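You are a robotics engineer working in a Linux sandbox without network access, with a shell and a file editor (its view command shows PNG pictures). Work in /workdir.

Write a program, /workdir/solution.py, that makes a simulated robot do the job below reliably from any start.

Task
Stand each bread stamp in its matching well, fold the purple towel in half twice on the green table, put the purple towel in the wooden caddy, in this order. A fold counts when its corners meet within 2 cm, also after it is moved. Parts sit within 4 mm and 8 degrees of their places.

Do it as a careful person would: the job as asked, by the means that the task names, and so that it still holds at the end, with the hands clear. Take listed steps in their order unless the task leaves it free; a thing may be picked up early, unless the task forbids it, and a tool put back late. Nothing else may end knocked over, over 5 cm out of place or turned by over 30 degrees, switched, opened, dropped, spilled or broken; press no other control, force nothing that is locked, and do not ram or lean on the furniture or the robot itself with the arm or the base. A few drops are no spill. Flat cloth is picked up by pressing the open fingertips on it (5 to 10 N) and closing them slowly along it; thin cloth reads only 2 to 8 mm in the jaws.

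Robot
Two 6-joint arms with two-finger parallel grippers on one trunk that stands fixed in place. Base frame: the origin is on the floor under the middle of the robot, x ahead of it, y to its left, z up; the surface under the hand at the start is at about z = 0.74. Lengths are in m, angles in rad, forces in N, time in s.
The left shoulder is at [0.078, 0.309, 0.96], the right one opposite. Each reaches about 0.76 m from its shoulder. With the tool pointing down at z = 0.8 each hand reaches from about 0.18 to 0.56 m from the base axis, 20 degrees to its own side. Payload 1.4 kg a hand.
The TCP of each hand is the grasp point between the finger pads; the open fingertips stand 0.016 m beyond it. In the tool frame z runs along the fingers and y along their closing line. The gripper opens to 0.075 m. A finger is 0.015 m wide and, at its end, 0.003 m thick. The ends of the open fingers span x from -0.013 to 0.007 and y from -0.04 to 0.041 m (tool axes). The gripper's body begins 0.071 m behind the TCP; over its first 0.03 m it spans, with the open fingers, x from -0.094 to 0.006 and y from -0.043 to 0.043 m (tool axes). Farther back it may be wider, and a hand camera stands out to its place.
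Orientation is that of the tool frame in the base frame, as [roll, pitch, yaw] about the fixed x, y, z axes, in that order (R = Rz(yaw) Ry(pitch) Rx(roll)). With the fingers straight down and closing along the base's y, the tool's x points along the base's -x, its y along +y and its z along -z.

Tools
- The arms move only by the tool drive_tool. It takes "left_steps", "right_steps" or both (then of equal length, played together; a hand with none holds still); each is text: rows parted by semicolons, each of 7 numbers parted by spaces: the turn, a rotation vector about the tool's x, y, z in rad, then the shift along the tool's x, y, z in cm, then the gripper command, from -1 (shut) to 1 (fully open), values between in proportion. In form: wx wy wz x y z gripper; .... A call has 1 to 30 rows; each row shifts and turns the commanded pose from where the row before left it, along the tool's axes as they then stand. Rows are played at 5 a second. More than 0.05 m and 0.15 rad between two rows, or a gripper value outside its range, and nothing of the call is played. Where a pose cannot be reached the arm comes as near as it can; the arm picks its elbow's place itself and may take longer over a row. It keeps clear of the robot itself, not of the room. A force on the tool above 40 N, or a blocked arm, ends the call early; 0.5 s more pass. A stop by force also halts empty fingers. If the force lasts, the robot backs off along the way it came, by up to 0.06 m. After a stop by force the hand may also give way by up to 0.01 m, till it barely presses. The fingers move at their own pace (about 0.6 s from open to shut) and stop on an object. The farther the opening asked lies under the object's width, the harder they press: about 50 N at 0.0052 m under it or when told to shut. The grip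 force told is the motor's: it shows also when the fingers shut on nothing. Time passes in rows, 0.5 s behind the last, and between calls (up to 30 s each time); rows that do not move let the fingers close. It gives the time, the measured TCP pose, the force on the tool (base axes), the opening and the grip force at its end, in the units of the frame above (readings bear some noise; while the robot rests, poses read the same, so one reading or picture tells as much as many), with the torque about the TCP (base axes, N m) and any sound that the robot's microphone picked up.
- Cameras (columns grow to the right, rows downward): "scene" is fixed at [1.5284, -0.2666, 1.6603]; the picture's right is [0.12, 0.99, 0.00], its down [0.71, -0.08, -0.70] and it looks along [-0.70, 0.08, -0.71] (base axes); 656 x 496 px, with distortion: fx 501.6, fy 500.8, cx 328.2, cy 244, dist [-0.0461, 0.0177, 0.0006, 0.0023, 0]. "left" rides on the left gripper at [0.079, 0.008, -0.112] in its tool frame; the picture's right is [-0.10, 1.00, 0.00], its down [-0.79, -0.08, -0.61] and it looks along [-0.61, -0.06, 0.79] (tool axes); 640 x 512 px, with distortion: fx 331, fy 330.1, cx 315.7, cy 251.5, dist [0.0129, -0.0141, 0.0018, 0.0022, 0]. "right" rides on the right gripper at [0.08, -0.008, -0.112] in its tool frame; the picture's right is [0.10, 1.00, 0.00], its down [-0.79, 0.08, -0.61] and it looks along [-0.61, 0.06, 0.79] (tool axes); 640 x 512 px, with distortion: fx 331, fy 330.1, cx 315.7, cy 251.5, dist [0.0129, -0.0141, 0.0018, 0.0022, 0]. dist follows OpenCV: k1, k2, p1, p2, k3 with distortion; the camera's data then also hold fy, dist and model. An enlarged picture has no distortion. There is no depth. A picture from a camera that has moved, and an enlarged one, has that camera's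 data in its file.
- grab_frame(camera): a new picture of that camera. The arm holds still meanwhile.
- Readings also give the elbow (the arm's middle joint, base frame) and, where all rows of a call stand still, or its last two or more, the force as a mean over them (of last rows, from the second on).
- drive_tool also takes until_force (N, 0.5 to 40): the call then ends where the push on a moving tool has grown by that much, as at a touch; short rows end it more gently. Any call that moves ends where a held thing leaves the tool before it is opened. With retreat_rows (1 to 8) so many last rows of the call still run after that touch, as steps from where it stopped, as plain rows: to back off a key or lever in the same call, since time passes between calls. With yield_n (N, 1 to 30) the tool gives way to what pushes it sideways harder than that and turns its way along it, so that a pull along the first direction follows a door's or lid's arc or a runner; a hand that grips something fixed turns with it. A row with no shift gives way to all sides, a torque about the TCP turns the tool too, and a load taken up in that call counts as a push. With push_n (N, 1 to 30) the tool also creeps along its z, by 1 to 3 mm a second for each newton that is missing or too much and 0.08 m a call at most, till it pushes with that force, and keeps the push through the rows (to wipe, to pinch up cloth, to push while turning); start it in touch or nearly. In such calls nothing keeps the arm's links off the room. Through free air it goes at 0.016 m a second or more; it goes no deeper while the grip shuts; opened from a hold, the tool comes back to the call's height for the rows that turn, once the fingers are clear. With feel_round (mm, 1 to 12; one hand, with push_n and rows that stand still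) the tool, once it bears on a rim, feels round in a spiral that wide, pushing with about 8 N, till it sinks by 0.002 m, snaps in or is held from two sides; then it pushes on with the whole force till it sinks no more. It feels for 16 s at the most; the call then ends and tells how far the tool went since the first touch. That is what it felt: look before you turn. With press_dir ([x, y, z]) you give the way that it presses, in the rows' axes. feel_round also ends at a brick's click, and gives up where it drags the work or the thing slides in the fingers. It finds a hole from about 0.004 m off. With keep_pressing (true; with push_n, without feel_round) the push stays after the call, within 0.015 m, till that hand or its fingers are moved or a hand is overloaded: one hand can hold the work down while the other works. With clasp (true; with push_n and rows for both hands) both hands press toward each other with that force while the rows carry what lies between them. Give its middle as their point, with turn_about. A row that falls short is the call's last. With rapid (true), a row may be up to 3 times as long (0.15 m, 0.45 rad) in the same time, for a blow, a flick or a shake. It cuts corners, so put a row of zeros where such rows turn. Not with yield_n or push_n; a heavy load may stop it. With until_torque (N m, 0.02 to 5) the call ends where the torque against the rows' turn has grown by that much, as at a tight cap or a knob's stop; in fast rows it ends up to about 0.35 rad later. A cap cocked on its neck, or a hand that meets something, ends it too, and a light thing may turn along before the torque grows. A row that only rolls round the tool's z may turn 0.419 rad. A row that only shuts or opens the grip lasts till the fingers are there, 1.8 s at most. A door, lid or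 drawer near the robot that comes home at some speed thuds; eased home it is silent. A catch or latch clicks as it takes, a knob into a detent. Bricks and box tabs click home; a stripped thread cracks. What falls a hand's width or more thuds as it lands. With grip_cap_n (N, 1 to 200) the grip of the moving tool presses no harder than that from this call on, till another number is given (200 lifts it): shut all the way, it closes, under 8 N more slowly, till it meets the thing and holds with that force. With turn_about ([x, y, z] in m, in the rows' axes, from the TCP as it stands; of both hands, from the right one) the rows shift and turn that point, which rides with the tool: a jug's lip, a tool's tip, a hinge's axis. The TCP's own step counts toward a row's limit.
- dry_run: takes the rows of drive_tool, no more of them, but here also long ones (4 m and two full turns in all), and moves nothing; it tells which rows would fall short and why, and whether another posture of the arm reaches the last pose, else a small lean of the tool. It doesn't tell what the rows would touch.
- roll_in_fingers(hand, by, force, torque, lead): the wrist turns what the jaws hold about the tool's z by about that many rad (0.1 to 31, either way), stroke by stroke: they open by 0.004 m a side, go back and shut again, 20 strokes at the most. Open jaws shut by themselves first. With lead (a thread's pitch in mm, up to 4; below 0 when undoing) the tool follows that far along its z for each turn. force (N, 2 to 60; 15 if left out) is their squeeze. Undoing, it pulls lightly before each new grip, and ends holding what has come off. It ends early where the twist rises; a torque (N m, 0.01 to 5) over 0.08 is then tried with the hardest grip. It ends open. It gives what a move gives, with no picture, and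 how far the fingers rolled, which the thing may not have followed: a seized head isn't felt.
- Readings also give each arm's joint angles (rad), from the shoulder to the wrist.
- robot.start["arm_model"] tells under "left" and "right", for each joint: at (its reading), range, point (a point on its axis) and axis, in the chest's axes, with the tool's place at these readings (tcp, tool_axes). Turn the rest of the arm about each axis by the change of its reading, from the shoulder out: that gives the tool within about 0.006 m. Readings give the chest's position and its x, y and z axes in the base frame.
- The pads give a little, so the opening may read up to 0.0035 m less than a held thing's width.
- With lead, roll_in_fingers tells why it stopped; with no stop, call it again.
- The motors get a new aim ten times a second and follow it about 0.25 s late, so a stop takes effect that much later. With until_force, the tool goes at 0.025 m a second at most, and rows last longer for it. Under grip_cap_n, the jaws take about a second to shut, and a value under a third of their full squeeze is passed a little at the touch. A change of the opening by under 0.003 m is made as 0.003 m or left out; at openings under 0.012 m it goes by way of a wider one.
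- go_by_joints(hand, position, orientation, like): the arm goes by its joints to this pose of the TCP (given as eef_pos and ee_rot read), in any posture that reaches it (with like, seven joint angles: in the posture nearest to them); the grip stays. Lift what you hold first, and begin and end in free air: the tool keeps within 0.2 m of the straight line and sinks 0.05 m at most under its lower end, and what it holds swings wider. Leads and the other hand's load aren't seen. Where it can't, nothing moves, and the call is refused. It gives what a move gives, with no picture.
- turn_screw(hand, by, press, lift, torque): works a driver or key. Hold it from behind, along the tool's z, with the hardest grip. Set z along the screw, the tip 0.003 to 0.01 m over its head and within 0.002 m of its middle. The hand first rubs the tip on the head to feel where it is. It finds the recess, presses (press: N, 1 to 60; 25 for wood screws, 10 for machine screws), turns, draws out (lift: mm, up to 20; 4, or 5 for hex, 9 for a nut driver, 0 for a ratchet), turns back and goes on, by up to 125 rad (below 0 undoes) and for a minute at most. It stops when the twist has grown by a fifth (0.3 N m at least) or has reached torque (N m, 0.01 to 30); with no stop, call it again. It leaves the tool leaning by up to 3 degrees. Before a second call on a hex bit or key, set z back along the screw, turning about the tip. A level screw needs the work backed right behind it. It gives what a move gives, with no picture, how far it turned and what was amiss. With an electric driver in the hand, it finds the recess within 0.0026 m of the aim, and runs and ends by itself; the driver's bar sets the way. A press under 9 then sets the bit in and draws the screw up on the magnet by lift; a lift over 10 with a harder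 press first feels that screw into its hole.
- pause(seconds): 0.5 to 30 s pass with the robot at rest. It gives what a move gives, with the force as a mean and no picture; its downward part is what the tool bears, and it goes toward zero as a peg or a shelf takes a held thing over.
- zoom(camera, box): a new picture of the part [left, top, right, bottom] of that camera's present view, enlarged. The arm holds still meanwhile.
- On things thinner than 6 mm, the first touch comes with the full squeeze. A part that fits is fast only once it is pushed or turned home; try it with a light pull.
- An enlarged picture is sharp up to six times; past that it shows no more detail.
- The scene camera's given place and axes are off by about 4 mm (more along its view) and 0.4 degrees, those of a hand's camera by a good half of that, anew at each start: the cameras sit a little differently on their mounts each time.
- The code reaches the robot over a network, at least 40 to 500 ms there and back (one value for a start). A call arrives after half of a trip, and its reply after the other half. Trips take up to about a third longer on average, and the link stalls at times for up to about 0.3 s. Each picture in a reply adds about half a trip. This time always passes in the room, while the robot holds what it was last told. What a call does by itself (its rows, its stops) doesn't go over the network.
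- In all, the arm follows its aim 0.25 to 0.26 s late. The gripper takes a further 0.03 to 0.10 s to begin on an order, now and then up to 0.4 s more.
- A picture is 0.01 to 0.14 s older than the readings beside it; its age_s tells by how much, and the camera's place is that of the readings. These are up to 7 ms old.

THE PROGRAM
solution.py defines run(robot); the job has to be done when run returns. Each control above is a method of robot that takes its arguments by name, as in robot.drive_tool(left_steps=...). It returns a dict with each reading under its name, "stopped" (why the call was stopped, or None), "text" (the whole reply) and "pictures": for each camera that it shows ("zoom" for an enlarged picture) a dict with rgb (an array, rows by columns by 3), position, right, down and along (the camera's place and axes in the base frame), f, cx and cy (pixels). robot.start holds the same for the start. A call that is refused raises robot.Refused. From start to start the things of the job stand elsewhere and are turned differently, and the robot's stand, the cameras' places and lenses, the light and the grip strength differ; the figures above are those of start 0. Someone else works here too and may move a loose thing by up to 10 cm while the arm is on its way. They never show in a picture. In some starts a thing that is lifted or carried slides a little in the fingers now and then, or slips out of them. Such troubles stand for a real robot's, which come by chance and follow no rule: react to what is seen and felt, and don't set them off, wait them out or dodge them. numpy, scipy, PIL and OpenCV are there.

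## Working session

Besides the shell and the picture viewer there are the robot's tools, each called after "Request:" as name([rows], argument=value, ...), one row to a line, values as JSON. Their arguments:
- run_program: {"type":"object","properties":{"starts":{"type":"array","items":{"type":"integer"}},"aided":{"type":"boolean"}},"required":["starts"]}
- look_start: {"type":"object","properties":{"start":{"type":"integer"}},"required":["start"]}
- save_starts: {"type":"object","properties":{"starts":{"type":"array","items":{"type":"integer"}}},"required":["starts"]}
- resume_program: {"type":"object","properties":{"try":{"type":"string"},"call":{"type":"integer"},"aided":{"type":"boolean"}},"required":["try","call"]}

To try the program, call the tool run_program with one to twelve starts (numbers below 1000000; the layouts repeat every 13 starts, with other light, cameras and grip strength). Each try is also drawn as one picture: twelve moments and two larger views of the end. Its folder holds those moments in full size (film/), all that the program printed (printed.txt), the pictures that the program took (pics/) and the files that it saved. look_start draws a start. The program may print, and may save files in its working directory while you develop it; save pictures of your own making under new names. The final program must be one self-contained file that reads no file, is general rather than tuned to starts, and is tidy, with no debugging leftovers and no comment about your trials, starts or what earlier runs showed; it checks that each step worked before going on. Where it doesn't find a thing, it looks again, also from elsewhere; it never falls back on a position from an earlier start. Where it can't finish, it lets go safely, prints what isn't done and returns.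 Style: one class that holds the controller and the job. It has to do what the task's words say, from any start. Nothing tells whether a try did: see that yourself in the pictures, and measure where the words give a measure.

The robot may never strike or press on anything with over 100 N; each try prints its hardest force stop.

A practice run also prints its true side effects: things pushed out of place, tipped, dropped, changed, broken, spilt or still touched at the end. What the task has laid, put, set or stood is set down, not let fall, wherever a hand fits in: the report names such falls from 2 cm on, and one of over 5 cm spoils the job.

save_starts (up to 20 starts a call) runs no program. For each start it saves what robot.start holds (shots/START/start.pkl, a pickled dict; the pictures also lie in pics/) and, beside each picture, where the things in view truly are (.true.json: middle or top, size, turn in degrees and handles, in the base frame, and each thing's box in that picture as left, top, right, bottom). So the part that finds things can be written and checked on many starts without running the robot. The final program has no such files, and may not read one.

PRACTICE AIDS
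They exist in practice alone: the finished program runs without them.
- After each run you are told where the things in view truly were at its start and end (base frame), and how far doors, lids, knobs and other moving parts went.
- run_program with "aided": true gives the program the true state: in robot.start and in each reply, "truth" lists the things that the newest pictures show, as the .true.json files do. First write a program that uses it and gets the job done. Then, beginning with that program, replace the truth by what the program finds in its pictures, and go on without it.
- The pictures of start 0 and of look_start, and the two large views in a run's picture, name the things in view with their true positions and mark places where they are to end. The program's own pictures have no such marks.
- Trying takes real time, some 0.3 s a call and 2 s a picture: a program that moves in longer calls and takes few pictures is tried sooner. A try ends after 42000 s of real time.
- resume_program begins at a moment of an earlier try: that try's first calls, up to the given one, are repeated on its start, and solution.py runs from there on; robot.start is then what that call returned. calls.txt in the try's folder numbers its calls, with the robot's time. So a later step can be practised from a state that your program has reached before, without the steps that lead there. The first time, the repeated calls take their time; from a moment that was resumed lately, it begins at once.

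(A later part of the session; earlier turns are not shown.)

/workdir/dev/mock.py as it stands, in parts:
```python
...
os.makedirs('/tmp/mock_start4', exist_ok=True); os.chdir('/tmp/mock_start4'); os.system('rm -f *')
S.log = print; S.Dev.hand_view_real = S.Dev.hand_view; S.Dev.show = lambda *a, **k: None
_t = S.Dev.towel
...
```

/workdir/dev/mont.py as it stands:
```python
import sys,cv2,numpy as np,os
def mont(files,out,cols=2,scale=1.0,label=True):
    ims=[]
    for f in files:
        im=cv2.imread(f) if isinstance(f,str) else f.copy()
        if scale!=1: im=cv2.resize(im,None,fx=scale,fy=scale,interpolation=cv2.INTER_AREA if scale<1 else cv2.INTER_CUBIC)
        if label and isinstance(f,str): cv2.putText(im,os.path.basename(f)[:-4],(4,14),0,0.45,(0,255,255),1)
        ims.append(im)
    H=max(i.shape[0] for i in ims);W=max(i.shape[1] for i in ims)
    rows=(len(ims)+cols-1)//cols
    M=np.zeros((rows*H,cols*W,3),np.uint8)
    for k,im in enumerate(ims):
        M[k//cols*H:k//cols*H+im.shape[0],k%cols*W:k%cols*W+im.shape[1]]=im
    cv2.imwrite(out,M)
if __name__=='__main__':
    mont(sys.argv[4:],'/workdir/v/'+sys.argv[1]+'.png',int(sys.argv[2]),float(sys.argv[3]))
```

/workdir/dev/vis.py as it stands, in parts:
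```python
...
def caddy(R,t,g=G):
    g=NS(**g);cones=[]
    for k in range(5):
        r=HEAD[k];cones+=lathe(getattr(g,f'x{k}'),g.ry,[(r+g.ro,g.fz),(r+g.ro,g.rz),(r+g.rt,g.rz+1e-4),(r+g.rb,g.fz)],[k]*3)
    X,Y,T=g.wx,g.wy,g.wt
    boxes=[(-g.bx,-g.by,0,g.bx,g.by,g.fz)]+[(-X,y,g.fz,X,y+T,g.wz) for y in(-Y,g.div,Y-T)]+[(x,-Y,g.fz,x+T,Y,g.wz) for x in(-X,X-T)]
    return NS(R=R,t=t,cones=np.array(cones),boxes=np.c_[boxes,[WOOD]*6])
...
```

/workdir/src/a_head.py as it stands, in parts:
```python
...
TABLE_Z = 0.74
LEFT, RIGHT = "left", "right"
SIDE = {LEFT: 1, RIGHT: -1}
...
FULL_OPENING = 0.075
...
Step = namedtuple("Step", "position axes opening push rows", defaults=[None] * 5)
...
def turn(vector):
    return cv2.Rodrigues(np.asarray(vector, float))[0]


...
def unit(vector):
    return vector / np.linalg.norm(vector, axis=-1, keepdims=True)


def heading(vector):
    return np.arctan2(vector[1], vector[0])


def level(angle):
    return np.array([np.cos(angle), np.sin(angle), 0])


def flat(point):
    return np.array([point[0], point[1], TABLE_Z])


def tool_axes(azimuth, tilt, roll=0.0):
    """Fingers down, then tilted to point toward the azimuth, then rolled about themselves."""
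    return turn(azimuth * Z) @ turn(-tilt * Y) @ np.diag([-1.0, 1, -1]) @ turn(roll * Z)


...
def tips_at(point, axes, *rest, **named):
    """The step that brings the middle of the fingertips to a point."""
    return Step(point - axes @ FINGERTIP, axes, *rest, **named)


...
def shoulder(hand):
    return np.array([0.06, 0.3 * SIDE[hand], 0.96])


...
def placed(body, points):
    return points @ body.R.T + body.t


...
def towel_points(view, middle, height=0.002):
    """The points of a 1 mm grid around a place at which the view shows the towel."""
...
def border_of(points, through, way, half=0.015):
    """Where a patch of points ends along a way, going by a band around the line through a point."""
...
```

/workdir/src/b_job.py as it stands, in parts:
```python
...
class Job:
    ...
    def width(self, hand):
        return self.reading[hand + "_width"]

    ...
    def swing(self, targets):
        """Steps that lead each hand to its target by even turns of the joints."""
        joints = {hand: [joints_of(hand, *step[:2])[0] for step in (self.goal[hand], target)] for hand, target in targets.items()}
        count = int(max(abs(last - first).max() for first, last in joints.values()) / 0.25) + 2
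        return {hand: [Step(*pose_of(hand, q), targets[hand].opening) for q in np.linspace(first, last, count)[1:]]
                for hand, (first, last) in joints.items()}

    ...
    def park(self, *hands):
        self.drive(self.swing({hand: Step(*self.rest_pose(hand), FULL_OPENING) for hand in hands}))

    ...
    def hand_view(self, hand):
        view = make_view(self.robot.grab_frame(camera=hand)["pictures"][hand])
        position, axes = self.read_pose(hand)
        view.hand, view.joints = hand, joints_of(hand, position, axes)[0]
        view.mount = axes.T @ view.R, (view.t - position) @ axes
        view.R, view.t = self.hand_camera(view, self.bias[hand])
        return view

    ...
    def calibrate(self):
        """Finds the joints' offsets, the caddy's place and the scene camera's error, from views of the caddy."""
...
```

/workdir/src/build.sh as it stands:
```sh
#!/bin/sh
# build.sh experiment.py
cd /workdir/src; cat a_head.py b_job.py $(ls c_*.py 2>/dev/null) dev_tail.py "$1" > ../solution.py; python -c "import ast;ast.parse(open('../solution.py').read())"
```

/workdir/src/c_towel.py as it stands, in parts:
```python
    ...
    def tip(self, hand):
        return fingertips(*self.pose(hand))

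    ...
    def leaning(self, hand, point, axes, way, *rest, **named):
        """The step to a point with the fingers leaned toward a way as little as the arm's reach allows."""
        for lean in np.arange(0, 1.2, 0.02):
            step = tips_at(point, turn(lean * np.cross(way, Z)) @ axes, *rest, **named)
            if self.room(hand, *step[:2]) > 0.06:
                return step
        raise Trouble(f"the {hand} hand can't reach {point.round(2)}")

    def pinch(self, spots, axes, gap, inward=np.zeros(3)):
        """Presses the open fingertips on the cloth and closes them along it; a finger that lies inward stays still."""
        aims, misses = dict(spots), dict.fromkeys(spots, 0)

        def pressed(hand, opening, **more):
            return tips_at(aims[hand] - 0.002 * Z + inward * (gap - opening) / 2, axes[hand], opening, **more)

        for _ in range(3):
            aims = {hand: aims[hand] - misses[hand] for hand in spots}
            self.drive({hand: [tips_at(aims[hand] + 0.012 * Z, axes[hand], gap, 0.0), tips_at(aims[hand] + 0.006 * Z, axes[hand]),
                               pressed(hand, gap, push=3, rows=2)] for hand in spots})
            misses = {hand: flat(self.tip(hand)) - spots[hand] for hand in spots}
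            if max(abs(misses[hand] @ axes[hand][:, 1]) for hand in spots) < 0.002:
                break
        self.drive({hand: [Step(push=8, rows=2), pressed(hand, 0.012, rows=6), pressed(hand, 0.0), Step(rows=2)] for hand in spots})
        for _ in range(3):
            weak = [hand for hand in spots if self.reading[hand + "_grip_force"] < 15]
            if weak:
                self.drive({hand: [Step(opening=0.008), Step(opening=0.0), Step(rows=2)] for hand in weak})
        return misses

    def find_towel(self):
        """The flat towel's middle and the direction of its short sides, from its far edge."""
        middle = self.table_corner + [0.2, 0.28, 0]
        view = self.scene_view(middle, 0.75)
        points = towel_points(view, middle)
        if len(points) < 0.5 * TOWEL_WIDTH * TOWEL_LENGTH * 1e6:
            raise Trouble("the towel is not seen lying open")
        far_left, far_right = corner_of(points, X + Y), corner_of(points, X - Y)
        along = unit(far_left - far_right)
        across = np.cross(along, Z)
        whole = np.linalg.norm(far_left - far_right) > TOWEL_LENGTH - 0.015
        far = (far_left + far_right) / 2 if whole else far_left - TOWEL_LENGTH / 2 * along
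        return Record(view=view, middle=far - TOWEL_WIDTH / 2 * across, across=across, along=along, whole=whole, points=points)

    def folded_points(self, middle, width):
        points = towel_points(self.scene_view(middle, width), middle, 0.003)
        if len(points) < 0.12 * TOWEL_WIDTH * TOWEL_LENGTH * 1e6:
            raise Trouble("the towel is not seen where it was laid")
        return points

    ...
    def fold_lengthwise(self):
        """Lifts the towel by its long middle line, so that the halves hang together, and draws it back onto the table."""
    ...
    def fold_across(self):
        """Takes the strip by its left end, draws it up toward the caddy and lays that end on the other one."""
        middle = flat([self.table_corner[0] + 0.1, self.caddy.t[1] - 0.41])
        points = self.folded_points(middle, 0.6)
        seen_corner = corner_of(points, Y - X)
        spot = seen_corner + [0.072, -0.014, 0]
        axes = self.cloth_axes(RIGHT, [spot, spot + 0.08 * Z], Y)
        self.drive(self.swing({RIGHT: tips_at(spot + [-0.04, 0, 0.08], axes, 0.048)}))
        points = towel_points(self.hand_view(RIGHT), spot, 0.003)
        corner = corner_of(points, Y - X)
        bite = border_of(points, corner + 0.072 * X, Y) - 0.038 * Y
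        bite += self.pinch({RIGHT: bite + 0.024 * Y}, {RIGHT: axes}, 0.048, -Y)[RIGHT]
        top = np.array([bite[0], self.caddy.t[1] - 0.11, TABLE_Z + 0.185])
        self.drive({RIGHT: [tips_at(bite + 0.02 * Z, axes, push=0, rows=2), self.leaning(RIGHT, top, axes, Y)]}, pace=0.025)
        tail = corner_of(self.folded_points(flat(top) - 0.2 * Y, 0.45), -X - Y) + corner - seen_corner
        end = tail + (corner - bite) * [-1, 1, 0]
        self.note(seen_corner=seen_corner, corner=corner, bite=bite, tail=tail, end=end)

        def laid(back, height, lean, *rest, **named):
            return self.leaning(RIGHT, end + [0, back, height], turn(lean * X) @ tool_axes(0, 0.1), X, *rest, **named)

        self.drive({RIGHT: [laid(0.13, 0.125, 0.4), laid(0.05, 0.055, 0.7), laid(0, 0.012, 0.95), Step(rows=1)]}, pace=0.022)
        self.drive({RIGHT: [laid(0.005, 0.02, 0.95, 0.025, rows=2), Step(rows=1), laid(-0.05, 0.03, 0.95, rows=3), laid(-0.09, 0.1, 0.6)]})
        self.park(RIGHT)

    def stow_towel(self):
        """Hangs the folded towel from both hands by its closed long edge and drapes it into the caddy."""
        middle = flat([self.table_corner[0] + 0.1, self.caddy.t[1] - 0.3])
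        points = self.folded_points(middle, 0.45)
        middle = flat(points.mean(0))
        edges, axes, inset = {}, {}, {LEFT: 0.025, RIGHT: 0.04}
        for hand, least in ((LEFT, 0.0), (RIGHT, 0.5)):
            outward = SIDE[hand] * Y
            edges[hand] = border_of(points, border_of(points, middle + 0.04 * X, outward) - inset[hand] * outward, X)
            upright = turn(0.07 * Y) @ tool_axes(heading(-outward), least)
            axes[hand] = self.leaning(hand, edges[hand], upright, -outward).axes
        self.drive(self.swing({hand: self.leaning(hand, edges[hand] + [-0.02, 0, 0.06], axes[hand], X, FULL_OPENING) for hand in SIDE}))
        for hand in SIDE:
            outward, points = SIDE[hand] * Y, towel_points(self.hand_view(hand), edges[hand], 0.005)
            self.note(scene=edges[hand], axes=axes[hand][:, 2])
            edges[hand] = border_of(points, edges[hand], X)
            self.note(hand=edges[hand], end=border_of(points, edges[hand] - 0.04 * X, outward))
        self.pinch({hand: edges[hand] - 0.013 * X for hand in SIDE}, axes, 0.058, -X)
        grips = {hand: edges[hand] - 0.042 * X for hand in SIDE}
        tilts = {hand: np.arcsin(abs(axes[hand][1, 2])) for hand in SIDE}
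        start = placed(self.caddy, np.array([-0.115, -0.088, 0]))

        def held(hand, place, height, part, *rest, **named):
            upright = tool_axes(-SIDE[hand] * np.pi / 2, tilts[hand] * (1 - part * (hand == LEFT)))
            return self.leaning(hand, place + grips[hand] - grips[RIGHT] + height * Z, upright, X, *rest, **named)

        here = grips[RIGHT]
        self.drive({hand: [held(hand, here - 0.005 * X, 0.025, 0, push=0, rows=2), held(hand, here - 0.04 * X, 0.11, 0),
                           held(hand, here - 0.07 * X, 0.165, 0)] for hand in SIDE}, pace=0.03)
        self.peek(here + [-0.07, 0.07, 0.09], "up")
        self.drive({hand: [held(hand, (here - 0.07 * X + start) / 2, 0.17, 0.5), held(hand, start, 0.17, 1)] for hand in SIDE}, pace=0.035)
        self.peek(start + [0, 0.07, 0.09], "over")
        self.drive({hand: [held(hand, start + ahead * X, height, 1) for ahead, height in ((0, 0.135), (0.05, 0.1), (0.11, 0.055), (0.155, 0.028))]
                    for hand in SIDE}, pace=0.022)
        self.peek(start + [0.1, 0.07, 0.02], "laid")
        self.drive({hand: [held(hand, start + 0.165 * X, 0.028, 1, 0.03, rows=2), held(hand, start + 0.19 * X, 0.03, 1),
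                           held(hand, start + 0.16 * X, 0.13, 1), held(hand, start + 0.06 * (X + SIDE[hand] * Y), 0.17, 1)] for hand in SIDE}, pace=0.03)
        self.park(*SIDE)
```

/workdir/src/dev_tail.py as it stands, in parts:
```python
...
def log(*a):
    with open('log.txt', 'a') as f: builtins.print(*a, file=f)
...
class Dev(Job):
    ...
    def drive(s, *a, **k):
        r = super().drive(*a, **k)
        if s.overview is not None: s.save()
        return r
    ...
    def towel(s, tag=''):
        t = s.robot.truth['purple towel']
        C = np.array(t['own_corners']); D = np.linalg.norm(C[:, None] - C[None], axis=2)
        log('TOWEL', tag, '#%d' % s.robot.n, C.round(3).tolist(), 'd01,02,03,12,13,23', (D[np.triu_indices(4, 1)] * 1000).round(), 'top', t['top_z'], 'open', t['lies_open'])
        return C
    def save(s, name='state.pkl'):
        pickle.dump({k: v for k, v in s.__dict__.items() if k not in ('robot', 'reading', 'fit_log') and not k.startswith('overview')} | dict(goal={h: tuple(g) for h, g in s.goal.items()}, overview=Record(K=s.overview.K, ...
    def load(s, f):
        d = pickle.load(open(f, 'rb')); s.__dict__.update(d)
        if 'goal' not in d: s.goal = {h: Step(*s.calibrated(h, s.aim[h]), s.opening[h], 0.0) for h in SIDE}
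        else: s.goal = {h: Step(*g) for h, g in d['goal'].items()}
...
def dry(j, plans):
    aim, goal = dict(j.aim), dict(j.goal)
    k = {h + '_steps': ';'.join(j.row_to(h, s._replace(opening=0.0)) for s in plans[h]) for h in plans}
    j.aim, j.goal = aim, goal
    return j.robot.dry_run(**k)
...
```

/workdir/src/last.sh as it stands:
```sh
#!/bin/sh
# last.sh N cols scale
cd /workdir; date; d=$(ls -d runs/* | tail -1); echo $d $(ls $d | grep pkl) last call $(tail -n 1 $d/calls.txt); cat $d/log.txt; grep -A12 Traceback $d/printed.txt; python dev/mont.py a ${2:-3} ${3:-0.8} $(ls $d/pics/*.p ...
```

```bash
cd /workdir; cat runs/050*/log.txt; tail -20 runs/050*/printed.txt
```

```text
0 the left hand can't reach [ 0.43 -0.13  0.88]
0.476 0.097 0.6 [np.float64(0.22), np.float64(0.04), np.float64(0.04), np.float64(0.16), np.float64(0.2), np.float64(0.22), np.float64(0.26), np.float64(0.34)]
left hand would fall short: row 6 (row 6: the arm would meet the other arm; short by 0.084 m and 0.035 rad; another posture of the arm reaches the last pose)
right hand would fall short: row 5, 6 (row 5: the arm would meet the other arm; short by 0.074 m and 0.175 rad; another posture of the arm reaches the last pose)
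0 the left hand can't reach [ 0.43 -0.13  0.88]
0.476 0.097 0.75 [np.float64(0.22), np.float64(0.04), np.float64(0.04), np.float64(0.16), np.float64(0.2), np.float64(0.22), np.float64(0.26), np.float64(0.34)]
left hand would fall short: row 6 (row 6: the arm would meet the other arm; short by 0.068 m and 0.017 rad; another posture of the arm reaches the last pose)
right hand would fall short: row 5, 6 (row 5: the arm would meet the other arm; short by 0.073 m and 0.175 rad; another posture of the arm reaches the last pose)
0.47 0.19 0.6 [np.float64(0.0), np.float64(0.0), np.float64(0.0), np.float64(0.0), np.float64(0.04), np.float64(0.1), np.float64(0.08), np.float64(0.1), np.float64(0.16)]
left hand would fall short: row 5, 6, 7 (row 5: the arm would meet the other arm; short by 0.013 m and 0.052 rad; another posture of the arm reaches the last pose)
right hand would fall short: row 5, 6, 7 (row 5: the arm would meet the other arm; short by 0.021 m and 0.07 rad; another posture of the arm reaches the last pose)
0.47 0.19 0.75 [np.float64(0.0), np.float64(0.0), np.float64(0.0), np.float64(0.0), np.float64(0.04), np.float64(0.1), np.float64(0.08), np.float64(0.1), np.float64(0.16)]
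left hand would fall short: row 7 (row 7: the arm would meet the other arm; short by 0.076 m and 0.017 rad; another posture of the arm reaches the last pose)
right hand would fall short: row 5, 6, 7 (row 5: the arm would meet the other arm; short by 0.009 m and 0.035 rad; another posture of the arm reaches the last pose)
0 the left hand can't reach [ 0.48 -0.04  0.88]
0.52 0.19 0.6 [np.float64(0.0), np.float64(0.0), np.float64(0.02), np.float64(0.22), np.float64(0.3), np.float64(0.28), np.float64(0.28), np.float64(0.34)]
left hand would fall short: row 6, 7 (row 6: the arm would meet the other arm; short by 0.026 m and 0.017 rad; another posture of the arm reaches the last pose)
0 the left hand can't reach [ 0.48 -0.04  0.88]
0.52 0.19 0.75 [np.float64(0.0), np.float64(0.0), np.float64(0.02), np.float64(0.22), np.float64(0.3), np.float64(0.28), np.float64(0.28), np.float64(0.34)]
left hand would fall short: row 6 (row 6: the arm would meet the other arm; short by 0.079 m and 0.035 rad; another posture of the arm reaches the last pose)
right hand would fall short: row 4, 5, 6 (row 4: the arm would meet the other arm; short by 0.003 m and 0.017 rad; another posture of the arm reaches the last pose)
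0 the left hand can't reach [0.48 0.01 0.88]
0.52 0.24 0.6 [np.float64(0.0), np.float64(0.0), np.float64(0.0), np.float64(0.18), np.float64(0.28), np.float64(0.24), np.float64(0.24), np.float64(0.28)]
left hand would fall short: row 4, 5, 7, 8 (row 4: the arm would meet the other arm; short by 0.012 m and 0.052 rad; another posture of the arm reaches the last pose)
right hand would fall short: row 4, 5 (row 4: the arm would meet the other arm; short by 0.019 m and 0.07 rad; another posture of the arm reaches the last pose)
0 the left hand can't reach [0.48 0.01 0.88]
0.52 0.24 0.75 [np.float64(0.0), np.float64(0.0), np.float64(0.0), np.float64(0.18), np.float64(0.28), np.float64(0.24), np.float64(0.24), np.float64(0.28)]
left hand would fall short: row 6, 7 (row 6: the arm would meet the other arm; short by 0.084 m and 0.052 rad; another posture of the arm reaches the last pose)
right hand would fall short: row 4, 5, 6 (row 4: the arm would meet the other arm; short by 0.031 m and 0.122 rad; another posture of the arm reaches the last pose)
```

```bash
cd /workdir/src; cat > e39.py <<'E'
def run(robot):
    import re
    j = Dev(robot); j.load('/workdir/runs/046_start4/011_state.pkl'); t0 = time.time()
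    for (cx, cy), (tr, lean), span in product(((0.476, 0.097), (0.47, 0.19), (0.52, 0.19), (0.52, 0.24)), ((0.5, 0.4), (0.5, 0.6), (0.5, 0.8), (0.7, 0.5), (0.3, 0.7)), (0.15,)):
        xe = cx - 0.2 + 0.185; yl = cy - 0.225
        path = [([xe - 0.09, yl - span / 2 + 0.02, 0.13], -10), ([cx - 0.09, cy - 0.14, 0.145], -45), ([cx - 0.04, cy - 0.04, 0.145], -75),
                ([cx - 0.005, cy + 0.045, 0.13], -90), ([cx - 0.005, cy - 0.02, 0.07], -90), ([cx - 0.005, cy - 0.06, 0.025], -90), ([cx - 0.005, cy - 0.1, 0.025], -90)]
        plans = {h: [] for h in SIDE}
        for k, (m, th) in enumerate(path):
            u = level(np.radians(90 + th)); m = np.array(m) + TABLE_Z * Z
            p = m + span / 2 * u; az = np.radians(68 + th)
            plans[LEFT].append(j.leaning(LEFT, p, tool_axes(az, 0), unit(flat(p) - flat(shoulder(LEFT))), push=0))
            plans[RIGHT].append(j.leaning(RIGHT, m - span / 2 * u, turn(lean * min(1, -th / 60) * u) @ tool_axes(np.radians(90 + th), tr), Y, push=0))
        try: log(cx, cy, tr, lean, re.sub(r'hand would fall short|; another posture[^)]*|the arm would | and 0.\d+ rad', '', dry(j, plans)['text'][:700]).replace('\n', ' | '))
        except robot.Refused as e: log('refused', e)
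E
./build.sh e39.py
```

```text
(no output)
```

Request:
resume_program(try="046_start4", call=49, aided=true)

```text
start 4: the program ran to its end; ended at 110 s after 20 calls; force stops 0; side effects: none; picture: runs/051_start4/film.png
truly, at the start (base frame, m): wooden caddy middle [0.47, 0.19, 0.755], turned 90.0 degrees; smallest bread stamp middle [0.479, 0.393, 0.796], turned 92.0 degrees; small bread stamp middle [0.612, 0.427, 0.796], turned 101.0 degrees; medium bread stamp middle [0.342, 0.416, 0.796], turned -164.0 degrees; large bread stamp middle [0.418, 0.391, 0.796], turned 92.0 degrees; largest bread stamp middle [0.546, 0.395, 0.796], turned 92.0 degrees; purple towel middle [0.457, -0.304, 0.741], its own corners [[0.643, -0.087, 0.741], [0.329, -0.055, 0.742], [0.278, -0.513, 0.741], [0.593, -0.546, 0.74]], 100% lying open; green table top [0.67, 0.07, 0.74], turned 90.0 degrees; wooden caddy top [0.47, 0.154, 0.748], turned 90.0 degrees; stamp board middle [0.482, 0.393, 0.745], turned 92.0 degrees
truly, at the end (base frame, m): wooden caddy middle [0.47, 0.19, 0.755], turned 90.0 degrees; smallest bread stamp middle [0.479, 0.393, 0.796], turned 92.0 degrees; small bread stamp middle [0.612, 0.427, 0.796], turned 101.0 degrees; medium bread stamp middle [0.342, 0.416, 0.796], turned -164.0 degrees; large bread stamp middle [0.418, 0.391, 0.796], turned 92.0 degrees; largest bread stamp middle [0.546, 0.395, 0.796], turned 92.0 degrees; purple towel middle [0.401, -0.119, 0.745], its own corners [[0.339, -0.223, 0.746], [0.331, -0.223, 0.744], [0.321, -0.233, 0.743], [0.319, -0.229, 0.741]], 29% lying open; green table top [0.67, 0.07, 0.74], turned 90.0 degrees; wooden caddy top [0.47, 0.154, 0.748], turned 90.0 degrees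; stamp board middle [0.482, 0.393, 0.745], turned 92.0 degrees
```

```bash
cd /workdir; cat runs/051*/log.txt; tail -20 runs/051*/printed.txt
```

```text
0.476 0.097 0.5 0.4 every row is in reach
0.476 0.097 0.5 0.6 every row is in reach
0.476 0.097 0.5 0.8 every row is in reach
0.476 0.097 0.7 0.5 every row is in reach
0.476 0.097 0.3 0.7 every row is in reach
0.47 0.19 0.5 0.4 left : row 4 (row 4: meet the other arm; short by 0.018 m) | right : row 4 (row 4: meet the other arm; short by 0.042 m)
0.47 0.19 0.5 0.6 every row is in reach
0.47 0.19 0.5 0.8 every row is in reach
0.47 0.19 0.7 0.5 right : row 4 (row 4: meet the other arm; short by 0.023 m)
0.47 0.19 0.3 0.7 every row is in reach
0.52 0.19 0.5 0.4 every row is in reach
0.52 0.19 0.5 0.6 every row is in reach
0.52 0.19 0.5 0.8 every row is in reach
0.52 0.19 0.7 0.5 right : row 4 (row 4: meet the other arm; short by 0.008 m)
0.52 0.19 0.3 0.7 every row is in reach
0.52 0.24 0.5 0.4 every row is in reach
0.52 0.24 0.5 0.6 every row is in reach
0.52 0.24 0.5 0.8 every row is in reach
0.52 0.24 0.7 0.5 left : row 4 (row 4: meet the other arm; short by 0.025 m) | right : row 4 (row 4: meet the other arm; short by 0.024 m)
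0.52 0.24 0.3 0.7 every row is in reach
```

```bash
cd /workdir/src; python - <<'E'
s = open('c_towel.py').read()
a = s.index('    def pinch('); b = s.index('    def find_towel(')
s = s[:a] + '''    def pinch(self, spots, axes, gap, inward=np.zeros(3)):
        """Presses the open fingertips on the cloth and closes them along it; returns where they hold it.

        At an edge, the finger that lies inward stays still, so that the layers don't slide on each other.
        """
        ways = {hand: level(heading(axes[hand][:, 1])) * np.sign(axes[hand][:, 1] @ inward) for hand in spots}
        aims, misses = dict(spots), dict.fromkeys(spots, 0)

        def pressed(hand, opening, **more):
            return tips_at(aims[hand] - 0.002 * Z + ways[hand] * (gap - opening) / 2, axes[hand], opening, **more)

        for _ in range(3):
            aims = {hand: aims[hand] - misses[hand] for hand in spots}
            self.drive({hand: [tips_at(aims[hand] + 0.014 * Z, axes[hand], gap, 0.0), tips_at(aims[hand] + 0.006 * Z, axes[hand]),
                               pressed(hand, gap, push=4, rows=2)] for hand in spots})
            misses = {hand: flat(self.tip(hand)) - spots[hand] for hand in spots}
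            if max(abs(misses[hand] @ axes[hand][:, 1]) for hand in spots) < 0.002 + 0.002 * inward.any():
                break
        landed = {hand: spots[hand] + misses[hand] for hand in spots}
        for opening in np.linspace(gap, 0.012, 4 if inward.any() else 2)[1:]:
            aims = {hand: aims[hand] + 0.003 * ways[hand] for hand in spots}
            self.drive({hand: [Step(push=7), pressed(hand, opening, rows=3 if inward.any() else 6)] for hand in spots})
            for hand in spots:
                lag = (gap - self.width(hand)) / 2 - (self.tip(hand) - landed[hand]) @ ways[hand]
                aims[hand] = aims[hand] + np.clip(lag, -0.006, 0.006) * ways[hand]
                self.note(lag=lag, z=self.tip(hand)[2], miss=misses[hand])
        self.drive({hand: [pressed(hand, 0.0), Step(rows=2)] for hand in spots})
        for _ in range(3):
            weak = [hand for hand in spots if self.reading[hand + "_grip_force"] < 20]
            if weak:
                self.drive({hand: [Step(opening=self.width(hand) + 0.004), Step(opening=0.0), Step(rows=2)] for hand in weak})
        return {hand: landed[hand] + ways[hand] * gap / 2 for hand in spots}

''' + s[b:]
s = s.replace('''        bite = border_of(points, corner + 0.072 * X, Y) - 0.038 * Y
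        bite += self.pinch({RIGHT: bite + 0.024 * Y}, {RIGHT: axes}, 0.048, -Y)[RIGHT]
''', '''        bite = self.pinch({RIGHT: border_of(points, corner + 0.072 * X, Y) - 0.014 * Y}, {RIGHT: axes}, 0.048, -Y)[RIGHT]
''').replace("end = tail + (corner - bite) * [-1, 1, 0]", "end = tail + (corner - bite) * [-1, 1, 0] - [0.008, 0.006, 0]")
s = s[:s.index('    def stow_towel(')] + '''    def stow_towel(self):
        """Hangs the folded towel from both hands by its closed long edge, turns it and drapes it into the caddy."""
        points = self.folded_points(flat([self.table_corner[0] + 0.1, self.caddy.t[1] - 0.3]), 0.45)
        middle, gap = flat(points.mean(0)), 0.068
        ends = {hand: border_of(points, middle + 0.04 * X, SIDE[hand] * Y) for hand in SIDE}
        edges = {hand: border_of(points, ends[hand] - SIDE[hand] * 0.043 * Y, X) for hand in SIDE}
        breadth = edges[RIGHT][0] - border_of(points, edges[RIGHT], -X)[0]
        azimuths = {LEFT: heading(edges[LEFT] - shoulder(LEFT)) + 1.9, RIGHT: np.pi / 2}
        axes = {hand: turn(0.045 * level(azimuths[hand])) @ tool_axes(azimuths[hand], 0.45 * (hand == RIGHT)) for hand in SIDE}
        axes[LEFT] = self.leaning(LEFT, edges[LEFT] - 0.02 * X, axes[LEFT], -level(azimuths[LEFT])).axes
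        self.drive(self.swing({hand: self.reaching(hand, edges[hand] + [-0.03, -0.02 * (hand == LEFT), 0.06], axes[hand], FULL_OPENING) for hand in SIDE}))
        for hand in SIDE:
            self.note(scene=edges[hand], end=ends[hand], axes=axes[hand][:, 2], az=azimuths[hand])
            points = towel_points(self.hand_view(hand), edges[hand], 0.005)
            edges[hand] = border_of(points, edges[hand], X)
            self.note(hand=edges[hand], end=border_of(points, edges[hand] - 0.04 * X, SIDE[hand] * Y))
        grips = self.pinch({hand: edges[hand] + 0.007 * X + gap / 2 * level(azimuths[hand] + np.pi / 2) for hand in SIDE}, axes, gap, -X)
        here = flat([np.mean([grips[hand][0] for hand in SIDE]), np.mean([ends[hand][1] for hand in SIDE])])
        hang = breadth - (edges[RIGHT][0] - here[0])
        self.note(grips=list(grips.values()), here=here, hang=hang)
        quarter = heading(self.caddy.R[:, 0]) - np.pi / 2

        def held(hand, place, height, part, *rest, **named):
            spin = turn(part * quarter * Z)
            lean = turn(0.75 * (hand == RIGHT) * min(1, 1.5 * part) * Y)
            upright = spin @ lean @ tool_axes(azimuths[hand], 0.45 * (hand == RIGHT))
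            return self.reaching(hand, place + spin @ (grips[hand] - here) + height * Z, upright, *rest, **named)

        def inside(x, y):
            return placed(self.caddy, np.array([x, y, 0]))

        self.drive({hand: [tips_at(grips[hand] + 0.02 * Z, axes[hand], push=0, rows=2), held(hand, here + [-0.02, 0.01, 0], 0.08, 0.03),
                           held(hand, here + [-0.04, 0.02, 0], hang + 0.04, 0.1)] for hand in SIDE}, pace=0.03)
        self.peek(here + [-0.04, 0, 0.07], "up")
        self.drive({hand: [held(hand, inside(-0.09, -0.16), hang + 0.055, 0.5), held(hand, inside(-0.04, -0.04), hang + 0.05, 0.85),
                           held(hand, inside(-0.012, 0.035), hang + 0.035, 1)] for hand in SIDE}, pace=0.03)
        self.peek(inside(0, 0.04) + 0.07 * Z, "over")
        drape = (0, hang + 0.008), (0.35 * hang, 0.95 * hang), (0.7 * hang, 0.68 * hang), (0.9 * hang, 0.035)
        self.drive({hand: [held(hand, inside(-0.012, 0.04 - back), height, 1) for back, height in drape] for hand in SIDE}, pace=0.022)
        self.peek(inside(0, -0.03), "laid")
        last = 0.04 - 0.9 * hang
        self.drive({hand: [held(hand, inside(-0.012, last - 0.015), 0.045, 1, 0.04, rows=2), held(hand, inside(-0.012, last - 0.05), 0.06, 1),
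                           held(hand, inside(-0.04, last - 0.05) + 0.04 * SIDE[hand] * Y, 0.15, 0.8)] for hand in SIDE}, pace=0.03)
        self.park(RIGHT)
        self.park(LEFT)
'''
s = s.replace('''    def pinch(self''', '''    def reaching(self, hand, point, axes, *rest, **named):
        return self.leaning(hand, point, axes, unit(flat(point) - flat(shoulder(hand))), *rest, **named)

    def pinch(self''')
open('c_towel.py', 'w').write(s)
E
cat > e40.py <<'E'
def run(robot):
    j = Dev(robot); j.load('/workdir/runs/046_start4/011_state.pkl'); t0 = time.time()
    j.stow_towel(); j.peek(j.caddy.t, 'in'); log('real', time.time() - t0)
E
./build.sh e40.py; cd ..;  python dev/mock.py runs/046_start4/011_state.pkl runs/046_start4/pics/066_zoom runs/046_start4/pics/069_left runs/046_start4/pics/070_right 2>&1 | grep -v "TEXT\|lag" | cut -c1-200 | tail -22
```

```text
  note #3 hand [ 0.4894 -0.0505  0.74  ] end [ 0.4494 -0.0175  0.74  ]
  note #3 scene [ 0.4964 -0.2035  0.74  ] end [ 0.4453 -0.2465  0.74  ] axes [-0.0405  0.435  -0.8995] az 1.5708
  note #4 hand [ 0.4874 -0.2035  0.74  ] end [ 0.4474 -0.2535  0.74  ]
Traceback (most recent call last):
  File "/workdir/dev/mock.py", line 36, in <module>
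    S.run(m); print('mock time', m.t)
    ~~~~~^^^
  File "/workdir/solution.py", line 953, in run
    j.stow_towel(); j.peek(j.caddy.t, 'in'); log('real', time.time() - t0)
    ~~~~~~~~~~~~^^
  File "/workdir/solution.py", line 827, in stow_towel
    grips = self.pinch({hand: edges[hand] + 0.007 * X + gap / 2 * level(azimuths[hand] + np.pi / 2) for hand in SIDE}, axes, gap, -X)
  File "/workdir/solution.py", line 701, in pinch
    self.drive({hand: [tips_at(aims[hand] + 0.014 * Z, axes[hand], gap, 0.0), tips_at(aims[hand] + 0.006 * Z, axes[hand]),
    ~~~~~~~~~~^^^^^^^^^^^^^^^^^^^^^^^^^^^^^^^^^^^^^^^^^^^^^^^^^^^^^^^^^^^^^^^^^^^^^^^^^^^^^^^^^^^^^^^^^^^^^^^^^^^^^^^^^^^^
  File "/workdir/solution.py", line 876, in drive
    r = super().drive(*a, **k)
  File "/workdir/solution.py", line 524, in drive
    raise Trouble(f"the {hand} hand can't reach that far")
solution.Trouble: the left hand can't reach that far
```

```bash
cd /workdir; sed -i 's/^S.log = print;/S.JOINT_STIFFNESS = S.JOINT_STIFFNESS * 1e6; S.log = print;/' dev/mock.py;  python dev/mock.py runs/046_start4/011_state.pkl runs/046_start4/pics/066_zoom runs/046_start4/pics/069_left runs/046_start4/pics/070_right 2>&1 | grep -v "TEXT\|lag" | cut -c1-200 | tail -22
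```

```text
  note #2 scene [ 0.4744 -0.0505  0.74  ] end [ 0.4453 -0.0075  0.74  ] axes [-0.0419  0.0164 -0.999 ] az 1.1979
  note #3 hand [ 0.4894 -0.0505  0.74  ] end [ 0.4494 -0.0175  0.74  ]
  note #3 scene [ 0.4964 -0.2035  0.74  ] end [ 0.4453 -0.2465  0.74  ] axes [-0.0405  0.435  -0.8995] az 1.5708
  note #4 hand [ 0.4874 -0.2035  0.74  ] end [ 0.4474 -0.2535  0.74  ]
  note #9 grips [[ 0.4331 -0.0257  0.74  ]
 [ 0.4264 -0.2035  0.74  ]] here [ 0.4297 -0.127   0.74  ] hang 0.1073
    widths 0.004 0.004
    widths 0.004 0.004
    widths 0.004 0.004
    widths 0.075 0.075
real 0.5867066383361816
mock time 29.000000000000004
```

```bash
cd /workdir/src; python - <<'E'
s = open('c_towel.py').read()
a = s.index("        axes = {hand: turn(0.045 * level(azimuths"); b = s.index("        here = flat([np.mean")
s = s[:a] + '''        axes = {hand: turn(0.045 * level(azimuths[hand])) @ tool_axes(azimuths[hand], 0.45 * (hand == RIGHT)) for hand in SIDE}
        self.drive(self.swing({hand: self.reaching(hand, edges[hand] + [-0.03, -0.02 * (hand == LEFT), 0.06], axes[hand], FULL_OPENING) for hand in SIDE}))
        spots = {}
        for hand in SIDE:
            self.note(scene=edges[hand], end=ends[hand], az=azimuths[hand])
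            points = towel_points(self.hand_view(hand), edges[hand], 0.005)
            edges[hand] = border_of(points, edges[hand], X)
            spots[hand] = edges[hand] + 0.007 * X + gap / 2 * level(azimuths[hand] + np.pi / 2)
            axes[hand] = self.leaning(hand, spots[hand] + [0.006, 0, 0.015], axes[hand], -level(azimuths[hand])).axes
            self.note(hand=edges[hand], end=border_of(points, edges[hand] - 0.04 * X, SIDE[hand] * Y), axes=axes[hand][:, 2])
        grips = self.pinch(spots, axes, gap, -X)
''' + s[b:]
open('c_towel.py', 'w').write(s)
E
./build.sh e40.py; cd ..;  python dev/mock.py runs/046_start4/011_state.pkl runs/046_start4/pics/066_zoom runs/046_start4/pics/069_left runs/046_start4/pics/070_right 2>&1 | grep -v "TEXT\|lag" | cut -c1-200 | tail -12
```

```text
  note #2 scene [ 0.4744 -0.0505  0.74  ] end [ 0.4453 -0.0075  0.74  ] az 1.1979
  note #3 hand [ 0.4894 -0.0505  0.74  ] end [ 0.4494 -0.0175  0.74  ] axes [-0.071  -0.058  -0.9958]
  note #3 scene [ 0.4964 -0.2035  0.74  ] end [ 0.4453 -0.2465  0.74  ] az 1.5708
  note #4 hand [ 0.4874 -0.2035  0.74  ] end [ 0.4474 -0.2535  0.74  ] axes [-0.0405  0.435  -0.8995]
  note #9 grips [[ 0.4331 -0.0256  0.74  ]
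 [ 0.4264 -0.2035  0.74  ]] here [ 0.4298 -0.127   0.74  ] hang 0.1074
    widths 0.004 0.004
    widths 0.004 0.004
    widths 0.004 0.004
    widths 0.075 0.075
real 0.6152646541595459
mock time 29.000000000000004
```

Request:
resume_program(try="046_start4", call=49, aided=true)

```text
start 4: the program ran to its end; ended at 141 s after 19 calls; force stops 0; side effects: none; picture: runs/052_start4/film.png
truly, at the start (base frame, m): wooden caddy middle [0.47, 0.19, 0.755], turned 90.0 degrees; smallest bread stamp middle [0.479, 0.393, 0.796], turned 92.0 degrees; small bread stamp middle [0.612, 0.427, 0.796], turned 101.0 degrees; medium bread stamp middle [0.342, 0.416, 0.796], turned -164.0 degrees; large bread stamp middle [0.418, 0.391, 0.796], turned 92.0 degrees; largest bread stamp middle [0.546, 0.395, 0.796], turned 92.0 degrees; purple towel middle [0.457, -0.304, 0.741], its own corners [[0.643, -0.087, 0.741], [0.329, -0.055, 0.742], [0.278, -0.513, 0.741], [0.593, -0.546, 0.74]], 100% lying open; green table top [0.67, 0.07, 0.74], turned 90.0 degrees; wooden caddy top [0.47, 0.154, 0.748], turned 90.0 degrees; stamp board middle [0.482, 0.393, 0.745], turned 92.0 degrees
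truly, at the end (base frame, m): wooden caddy middle [0.47, 0.19, 0.755], turned 90.0 degrees; smallest bread stamp middle [0.479, 0.393, 0.796], turned 92.0 degrees; small bread stamp middle [0.612, 0.427, 0.796], turned 101.0 degrees; medium bread stamp middle [0.342, 0.416, 0.796], turned -164.0 degrees; large bread stamp middle [0.418, 0.391, 0.796], turned 92.0 degrees; largest bread stamp middle [0.546, 0.395, 0.796], turned 92.0 degrees; purple towel middle [0.466, 0.168, 0.754], its own corners [[0.359, 0.235, 0.758], [0.363, 0.24, 0.753], [0.353, 0.243, 0.749], [0.371, 0.196, 0.749]], 26% lying open; green table top [0.67, 0.07, 0.74], turned 90.0 degrees; wooden caddy top [0.47, 0.154, 0.748], turned 90.0 degrees; stamp board middle [0.482, 0.393, 0.745], turned 92.0 degrees
```

```bash
cd /workdir; src/last.sh 6 3 0.7
```

```text
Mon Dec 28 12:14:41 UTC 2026
runs/052_start4 002_state.pkl 005_state.pkl 006_state.pkl 007_state.pkl 008_state.pkl 009_state.pkl 010_state.pkl 012_state.pkl 014_state.pkl 016_state.pkl 017_state.pkl 018_state.pkl last call 68 140.5 s zoom
  note #2 scene [ 0.4744 -0.0505  0.74  ] end [ 0.4452 -0.0075  0.74  ] az 1.1979
  note #3 hand [ 0.4914 -0.0505  0.74  ] end [ 0.4514 -0.0055  0.74  ] axes [-0.0855 -0.095  -0.9918]
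  note #3 scene [ 0.4964 -0.2035  0.74  ] end [ 0.4452 -0.2465  0.74  ] az 1.5708
  note #4 hand [ 0.4884 -0.2035  0.74  ] end [ 0.4484 -0.2535  0.74  ] axes [-0.0405  0.435  -0.8995]
  note #6 lag 0.0021 z 0.7428 miss [0.0002 0.0027 0.    ]
  note #6 lag 0.0044 z 0.7415 miss [-0.0013 -0.0013  0.    ]
  note #7 lag 0.0048 z 0.7438 miss [0.0002 0.0027 0.    ]
  note #7 lag 0.0039 z 0.7422 miss [-0.0013 -0.0013  0.    ]
  note #8 lag 0.0024 z 0.7439 miss [0.0002 0.0027 0.    ]
  note #8 lag 0.0036 z 0.7425 miss [-0.0013 -0.0013  0.    ]
  note #9 grips [[ 0.4353 -0.0229  0.74  ]
 [ 0.4261 -0.2049  0.74  ]] here [ 0.4307 -0.127   0.74  ] hang 0.1063
TOWEL up #11 [[0.342, -0.205, 0.799], [0.345, -0.202, 0.778], [0.361, -0.219, 0.764], [0.363, -0.209, 0.753]] d01,02,03,12,13,23 [21. 42. 51. 27. 32. 15.] top 0.925 open 0.08
    widths 0.0035 0.0082
TOWEL over #13 [[0.348, 0.248, 0.803], [0.351, 0.233, 0.781], [0.343, 0.216, 0.762], [0.357, 0.215, 0.75]] d01,02,03,12,13,23 [27. 52. 63. 27. 36. 18.] top 0.913 open 0.09
    widths 0.0034 0.0077
TOWEL laid #15 [[0.358, 0.233, 0.763], [0.363, 0.239, 0.758], [0.355, 0.242, 0.749], [0.371, 0.196, 0.749]] d01,02,03,12,13,23 [ 9. 17. 42. 12. 45. 49.] top 0.812 open 0.2
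    widths 0.0034 0.0077
TOWEL in #19 [[0.359, 0.235, 0.758], [0.363, 0.24, 0.753], [0.353, 0.243, 0.749], [0.371, 0.196, 0.749]] d01,02,03,12,13,23 [ 8. 13. 42. 11. 45. 50.] top 0.781 open 0.26
    widths 0.0746 0.075
real 185.35450720787048
```

View /workdir/v/a.png

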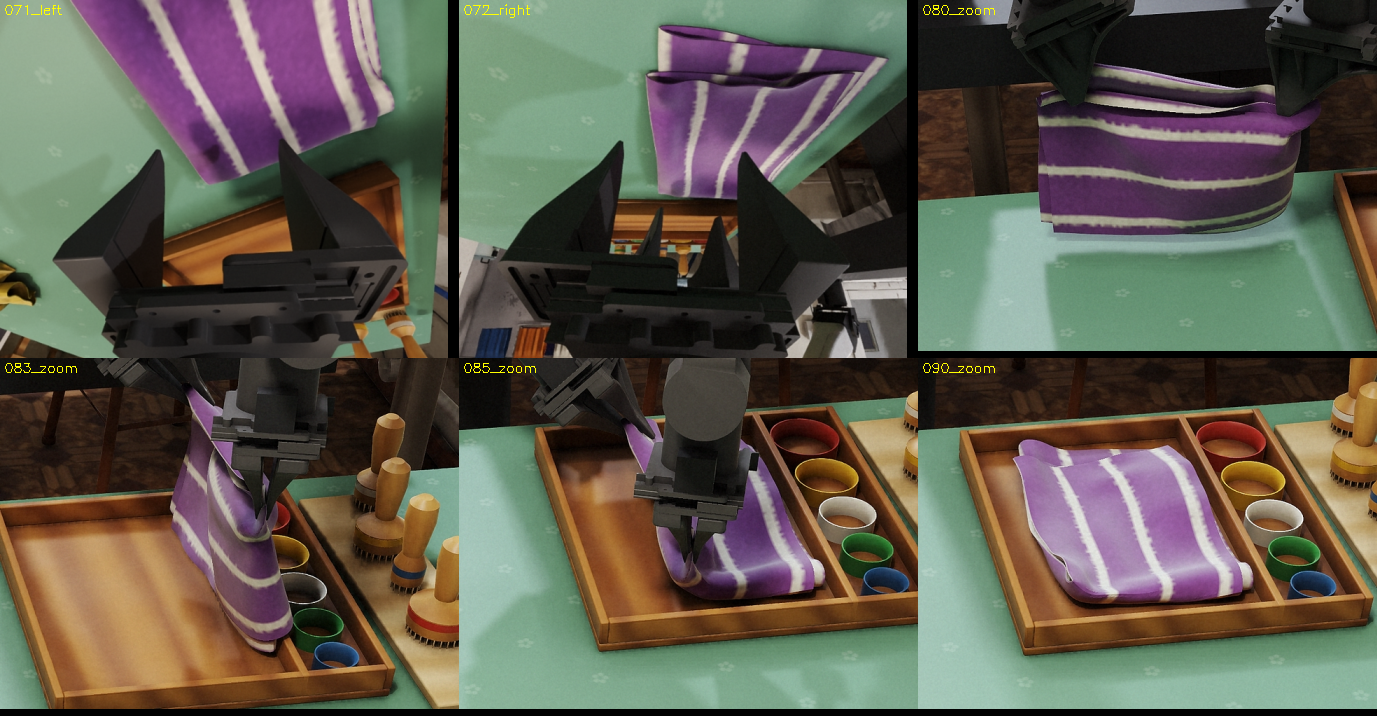

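```bash
cd /workdir/src; python - <<'E'
s = open('c_towel.py').read()
a = s.index("        self.drive({hand: [tips_at(grips[hand] + 0.02 * Z"); b = s.index("        self.park(RIGHT)\n        self.park(LEFT)")
s = s[:a] + '''        self.drive({hand: [tips_at(grips[hand] + 0.02 * Z, axes[hand], push=0, rows=2), held(hand, here + [-0.02, 0.01, 0], 0.08, 0.04),
                           held(hand, here + [-0.04, 0.02, 0], hang + 0.06, 0.15)] for hand in SIDE}, pace=0.03)
        self.peek(here + [-0.04, 0, 0.07], "up")
        self.drive({hand: [held(hand, inside(-0.09, -0.16), hang + 0.08, 0.5), held(hand, inside(-0.04, -0.04), hang + 0.07, 0.85),
                           held(hand, inside(-0.012, 0.046), hang + 0.06, 1)] for hand in SIDE}, pace=0.03)
        self.peek(inside(0, 0.04) + 0.07 * Z, "over")
        last = 0.044 - 0.95 * hang
        drape = (0.032, hang + 0.033), (-0.002, hang + 0.005), (last + 0.022, 0.072), (last, 0.035)
        self.drive({hand: [held(hand, inside(-0.012, y), height, 1) for y, height in drape] for hand in SIDE}, pace=0.018)
        self.peek(inside(0, -0.03), "laid")
        self.drive({hand: [held(hand, inside(-0.012, last - 0.015), 0.045, 1, 0.04, rows=2), held(hand, inside(-0.012, last - 0.05), 0.06, 1),
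                           held(hand, inside(-0.04, last - 0.05) + 0.04 * SIDE[hand] * Y, 0.15, 0.8)] for hand in SIDE}, pace=0.03)
''' + s[b:]
open('c_towel.py', 'w').write(s)
E
cat > e41.py <<'E'
def run(robot):
    j = Dev(robot); t0 = time.time(); j.calibrate(); log('corner', j.table_corner, j.caddy.t - j.robot.truth['wooden caddy']['centre'], heading(j.caddy.R[:, 0]))
    j.fold_lengthwise(); log('real', time.time() - t0)
    j.fold_across(); log('real', time.time() - t0)
    j.stow_towel(); j.peek(j.caddy.t, 'in'); log('real', time.time() - t0)
E
cat >> dev_tail.py <<'E'
def _folded_points(s, middle, width):
    P = Job.folded_points(s, middle, width); s.towel('seen'); s.save(); return P
Dev.folded_points = _folded_points
def _find_towel(s):
    T = Job.find_towel(s); C = s.towel('flat'); log('   found', T.middle, C.mean(0), heading(T.across), T.whole); return T
Dev.find_towel = _find_towel
E
./build.sh e41.py
cat > last.sh <<'E'
#!/bin/sh
# last.sh N cols scale [runs]: logs of the last runs, and their last N pictures in v/a.png (v/b.png ...)
cd /workdir; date; set -- "${1:-6}" "${2:-3}" "${3:-0.8}" "${4:-1}"; names="a b c d e f g h i j k l"
for d in $(ls -d runs/* | tail -$4); do n=${names%% *}; names=${names#* }
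echo "== $n $d last call $(tail -n 1 $d/calls.txt)"; grep -v "${SKIP:-note.*lag}" $d/log.txt | cut -c1-230; grep -A22 Traceback $d/printed.txt | grep -v '\^\|~~' | cut -c1-160 | tail -7; python dev/mont.py $n $2 $3 $(ls $d/pics/*.png | tail -$1); done
E
```

```text
(no output)
```

Request:
run_program(starts=[9,0], aided=true)

```text
start 9: the program crashed; ended at 108 s after 51 calls; force stops 0; side effects: none; picture: runs/053_start9/film.png
truly, at the start (base frame, m): wooden caddy middle [0.52, 0.19, 0.755], turned 90.0 degrees; smallest bread stamp middle [0.471, 0.505, 0.754], turned -179.0 degrees; small bread stamp middle [0.665, 0.386, 0.796], turned -93.0 degrees; medium bread stamp middle [0.406, 0.4, 0.796], turned 90.0 degrees; large bread stamp middle [0.482, 0.37, 0.796], turned 176.0 degrees; largest bread stamp middle [0.574, 0.397, 0.796], turned -87.0 degrees; purple towel middle [0.511, -0.349, 0.738], its own corners [[0.709, -0.145, 0.741], [0.397, -0.094, 0.742], [0.321, -0.546, 0.73], [0.633, -0.539, 0.675]], 96% lying open; green table top [0.72, 0.07, 0.74], turned 90.0 degrees; wooden caddy top [0.52, 0.154, 0.748], turned 90.0 degrees; stamp board middle [0.54, 0.4, 0.745], turned 90.0 degrees
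truly, at the end (base frame, m): wooden caddy middle [0.52, 0.19, 0.755], turned 90.0 degrees; smallest bread stamp middle [0.471, 0.505, 0.754], turned -179.0 degrees; small bread stamp middle [0.665, 0.386, 0.796], turned -93.0 degrees; medium bread stamp middle [0.406, 0.4, 0.796], turned 90.0 degrees; large bread stamp middle [0.482, 0.37, 0.796], turned 176.0 degrees; largest bread stamp middle [0.574, 0.397, 0.796], turned -87.0 degrees; purple towel middle [0.391, -0.144, 0.746], its own corners [[0.336, -0.064, 0.749], [0.318, -0.272, 0.75], [0.32, -0.251, 0.743], [0.329, -0.266, 0.741]], 30% lying open; green table top [0.72, 0.07, 0.74], turned 90.0 degrees; wooden caddy top [0.52, 0.154, 0.748], turned 90.0 degrees
Traceback (most recent call last):
  File "solution.py", line 963, in run
    j.stow_towel(); j.peek(j.caddy.t, 'in'); log('real', time.time() - t0)
    ~~~~~~~~~~~~^^
  File "solution.py", line 827, in stow_towel
    axes[hand] = self.leaning(hand, spots[hand] + [0.006, 0, 0.015], axes[hand], -level(azimuths[hand])).axes
                 ~~~~~~~~~~~~^^^^^^^^^^^^^^^^^^^^^^^^^^^^^^^^^^^^^^^^^^^^^^^^^^^^^^^^^^^^^^^^^^^^^^^^^^^
  File "solution.py", line 683, in leaning
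    raise Trouble(f"the {hand} hand can't reach {point.round(2)}")
<run_path>.Trouble: the left hand can't reach [ 0.47 -0.07  0.76]

start 0: the program crashed; ended at 117 s after 52 calls; force stops 1, the hardest at 40 N; side effects: none; picture: runs/053_start0/film.png
truly, at the start (base frame, m): wooden caddy middle [0.476, 0.097, 0.755], turned 89.0 degrees; smallest bread stamp middle [0.487, 0.3, 0.796], turned 90.0 degrees; small bread stamp middle [0.647, 0.314, 0.796], turned 8.0 degrees; medium bread stamp middle [0.314, 0.441, 0.757], turned -160.0 degrees; large bread stamp middle [0.426, 0.3, 0.796], turned 90.0 degrees; largest bread stamp middle [0.559, 0.333, 0.796], turned -11.0 degrees; purple towel middle [0.459, -0.414, 0.74], its own corners [[0.664, -0.215, 0.741], [0.353, -0.155, 0.742], [0.262, -0.606, 0.741], [0.573, -0.655, 0.715]], 100% lying open; green table top [0.67, -0.03, 0.74], turned 90.0 degrees; wooden caddy top [0.476, 0.061, 0.748], turned 89.0 degrees; stamp board middle [0.49, 0.3, 0.745], turned 90.0 degrees
truly, at the end (base frame, m): wooden caddy middle [0.476, 0.097, 0.755], turned 89.0 degrees; smallest bread stamp middle [0.487, 0.3, 0.796], turned 90.0 degrees; small bread stamp middle [0.647, 0.314, 0.796], turned 8.0 degrees; medium bread stamp middle [0.314, 0.441, 0.757], turned -160.0 degrees; large bread stamp middle [0.426, 0.3, 0.796], turned 90.0 degrees; largest bread stamp middle [0.559, 0.333, 0.796], turned -11.0 degrees; purple towel middle [0.322, -0.227, 0.742], its own corners [[0.245, -0.225, 0.635], [0.262, -0.334, 0.768], [0.262, -0.346, 0.743], [0.269, -0.361, 0.741]], 30% lying open; green table top [0.67, -0.03, 0.74], turned 90.0 degrees; wooden caddy top [0.476, 0.061, 0.748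], turned 89.0 degrees
Traceback (most recent call last):
  File "solution.py", line 963, in run
    j.stow_towel(); j.peek(j.caddy.t, 'in'); log('real', time.time() - t0)
    ~~~~~~~~~~~~^^
  File "solution.py", line 827, in stow_towel
    axes[hand] = self.leaning(hand, spots[hand] + [0.006, 0, 0.015], axes[hand], -level(azimuths[hand])).axes
                 ~~~~~~~~~~~~^^^^^^^^^^^^^^^^^^^^^^^^^^^^^^^^^^^^^^^^^^^^^^^^^^^^^^^^^^^^^^^^^^^^^^^^^^^
  File "solution.py", line 683, in leaning
    raise Trouble(f"the {hand} hand can't reach {point.round(2)}")
<run_path>.Trouble: the left hand can't reach [ 0.39 -0.16  0.76]
```

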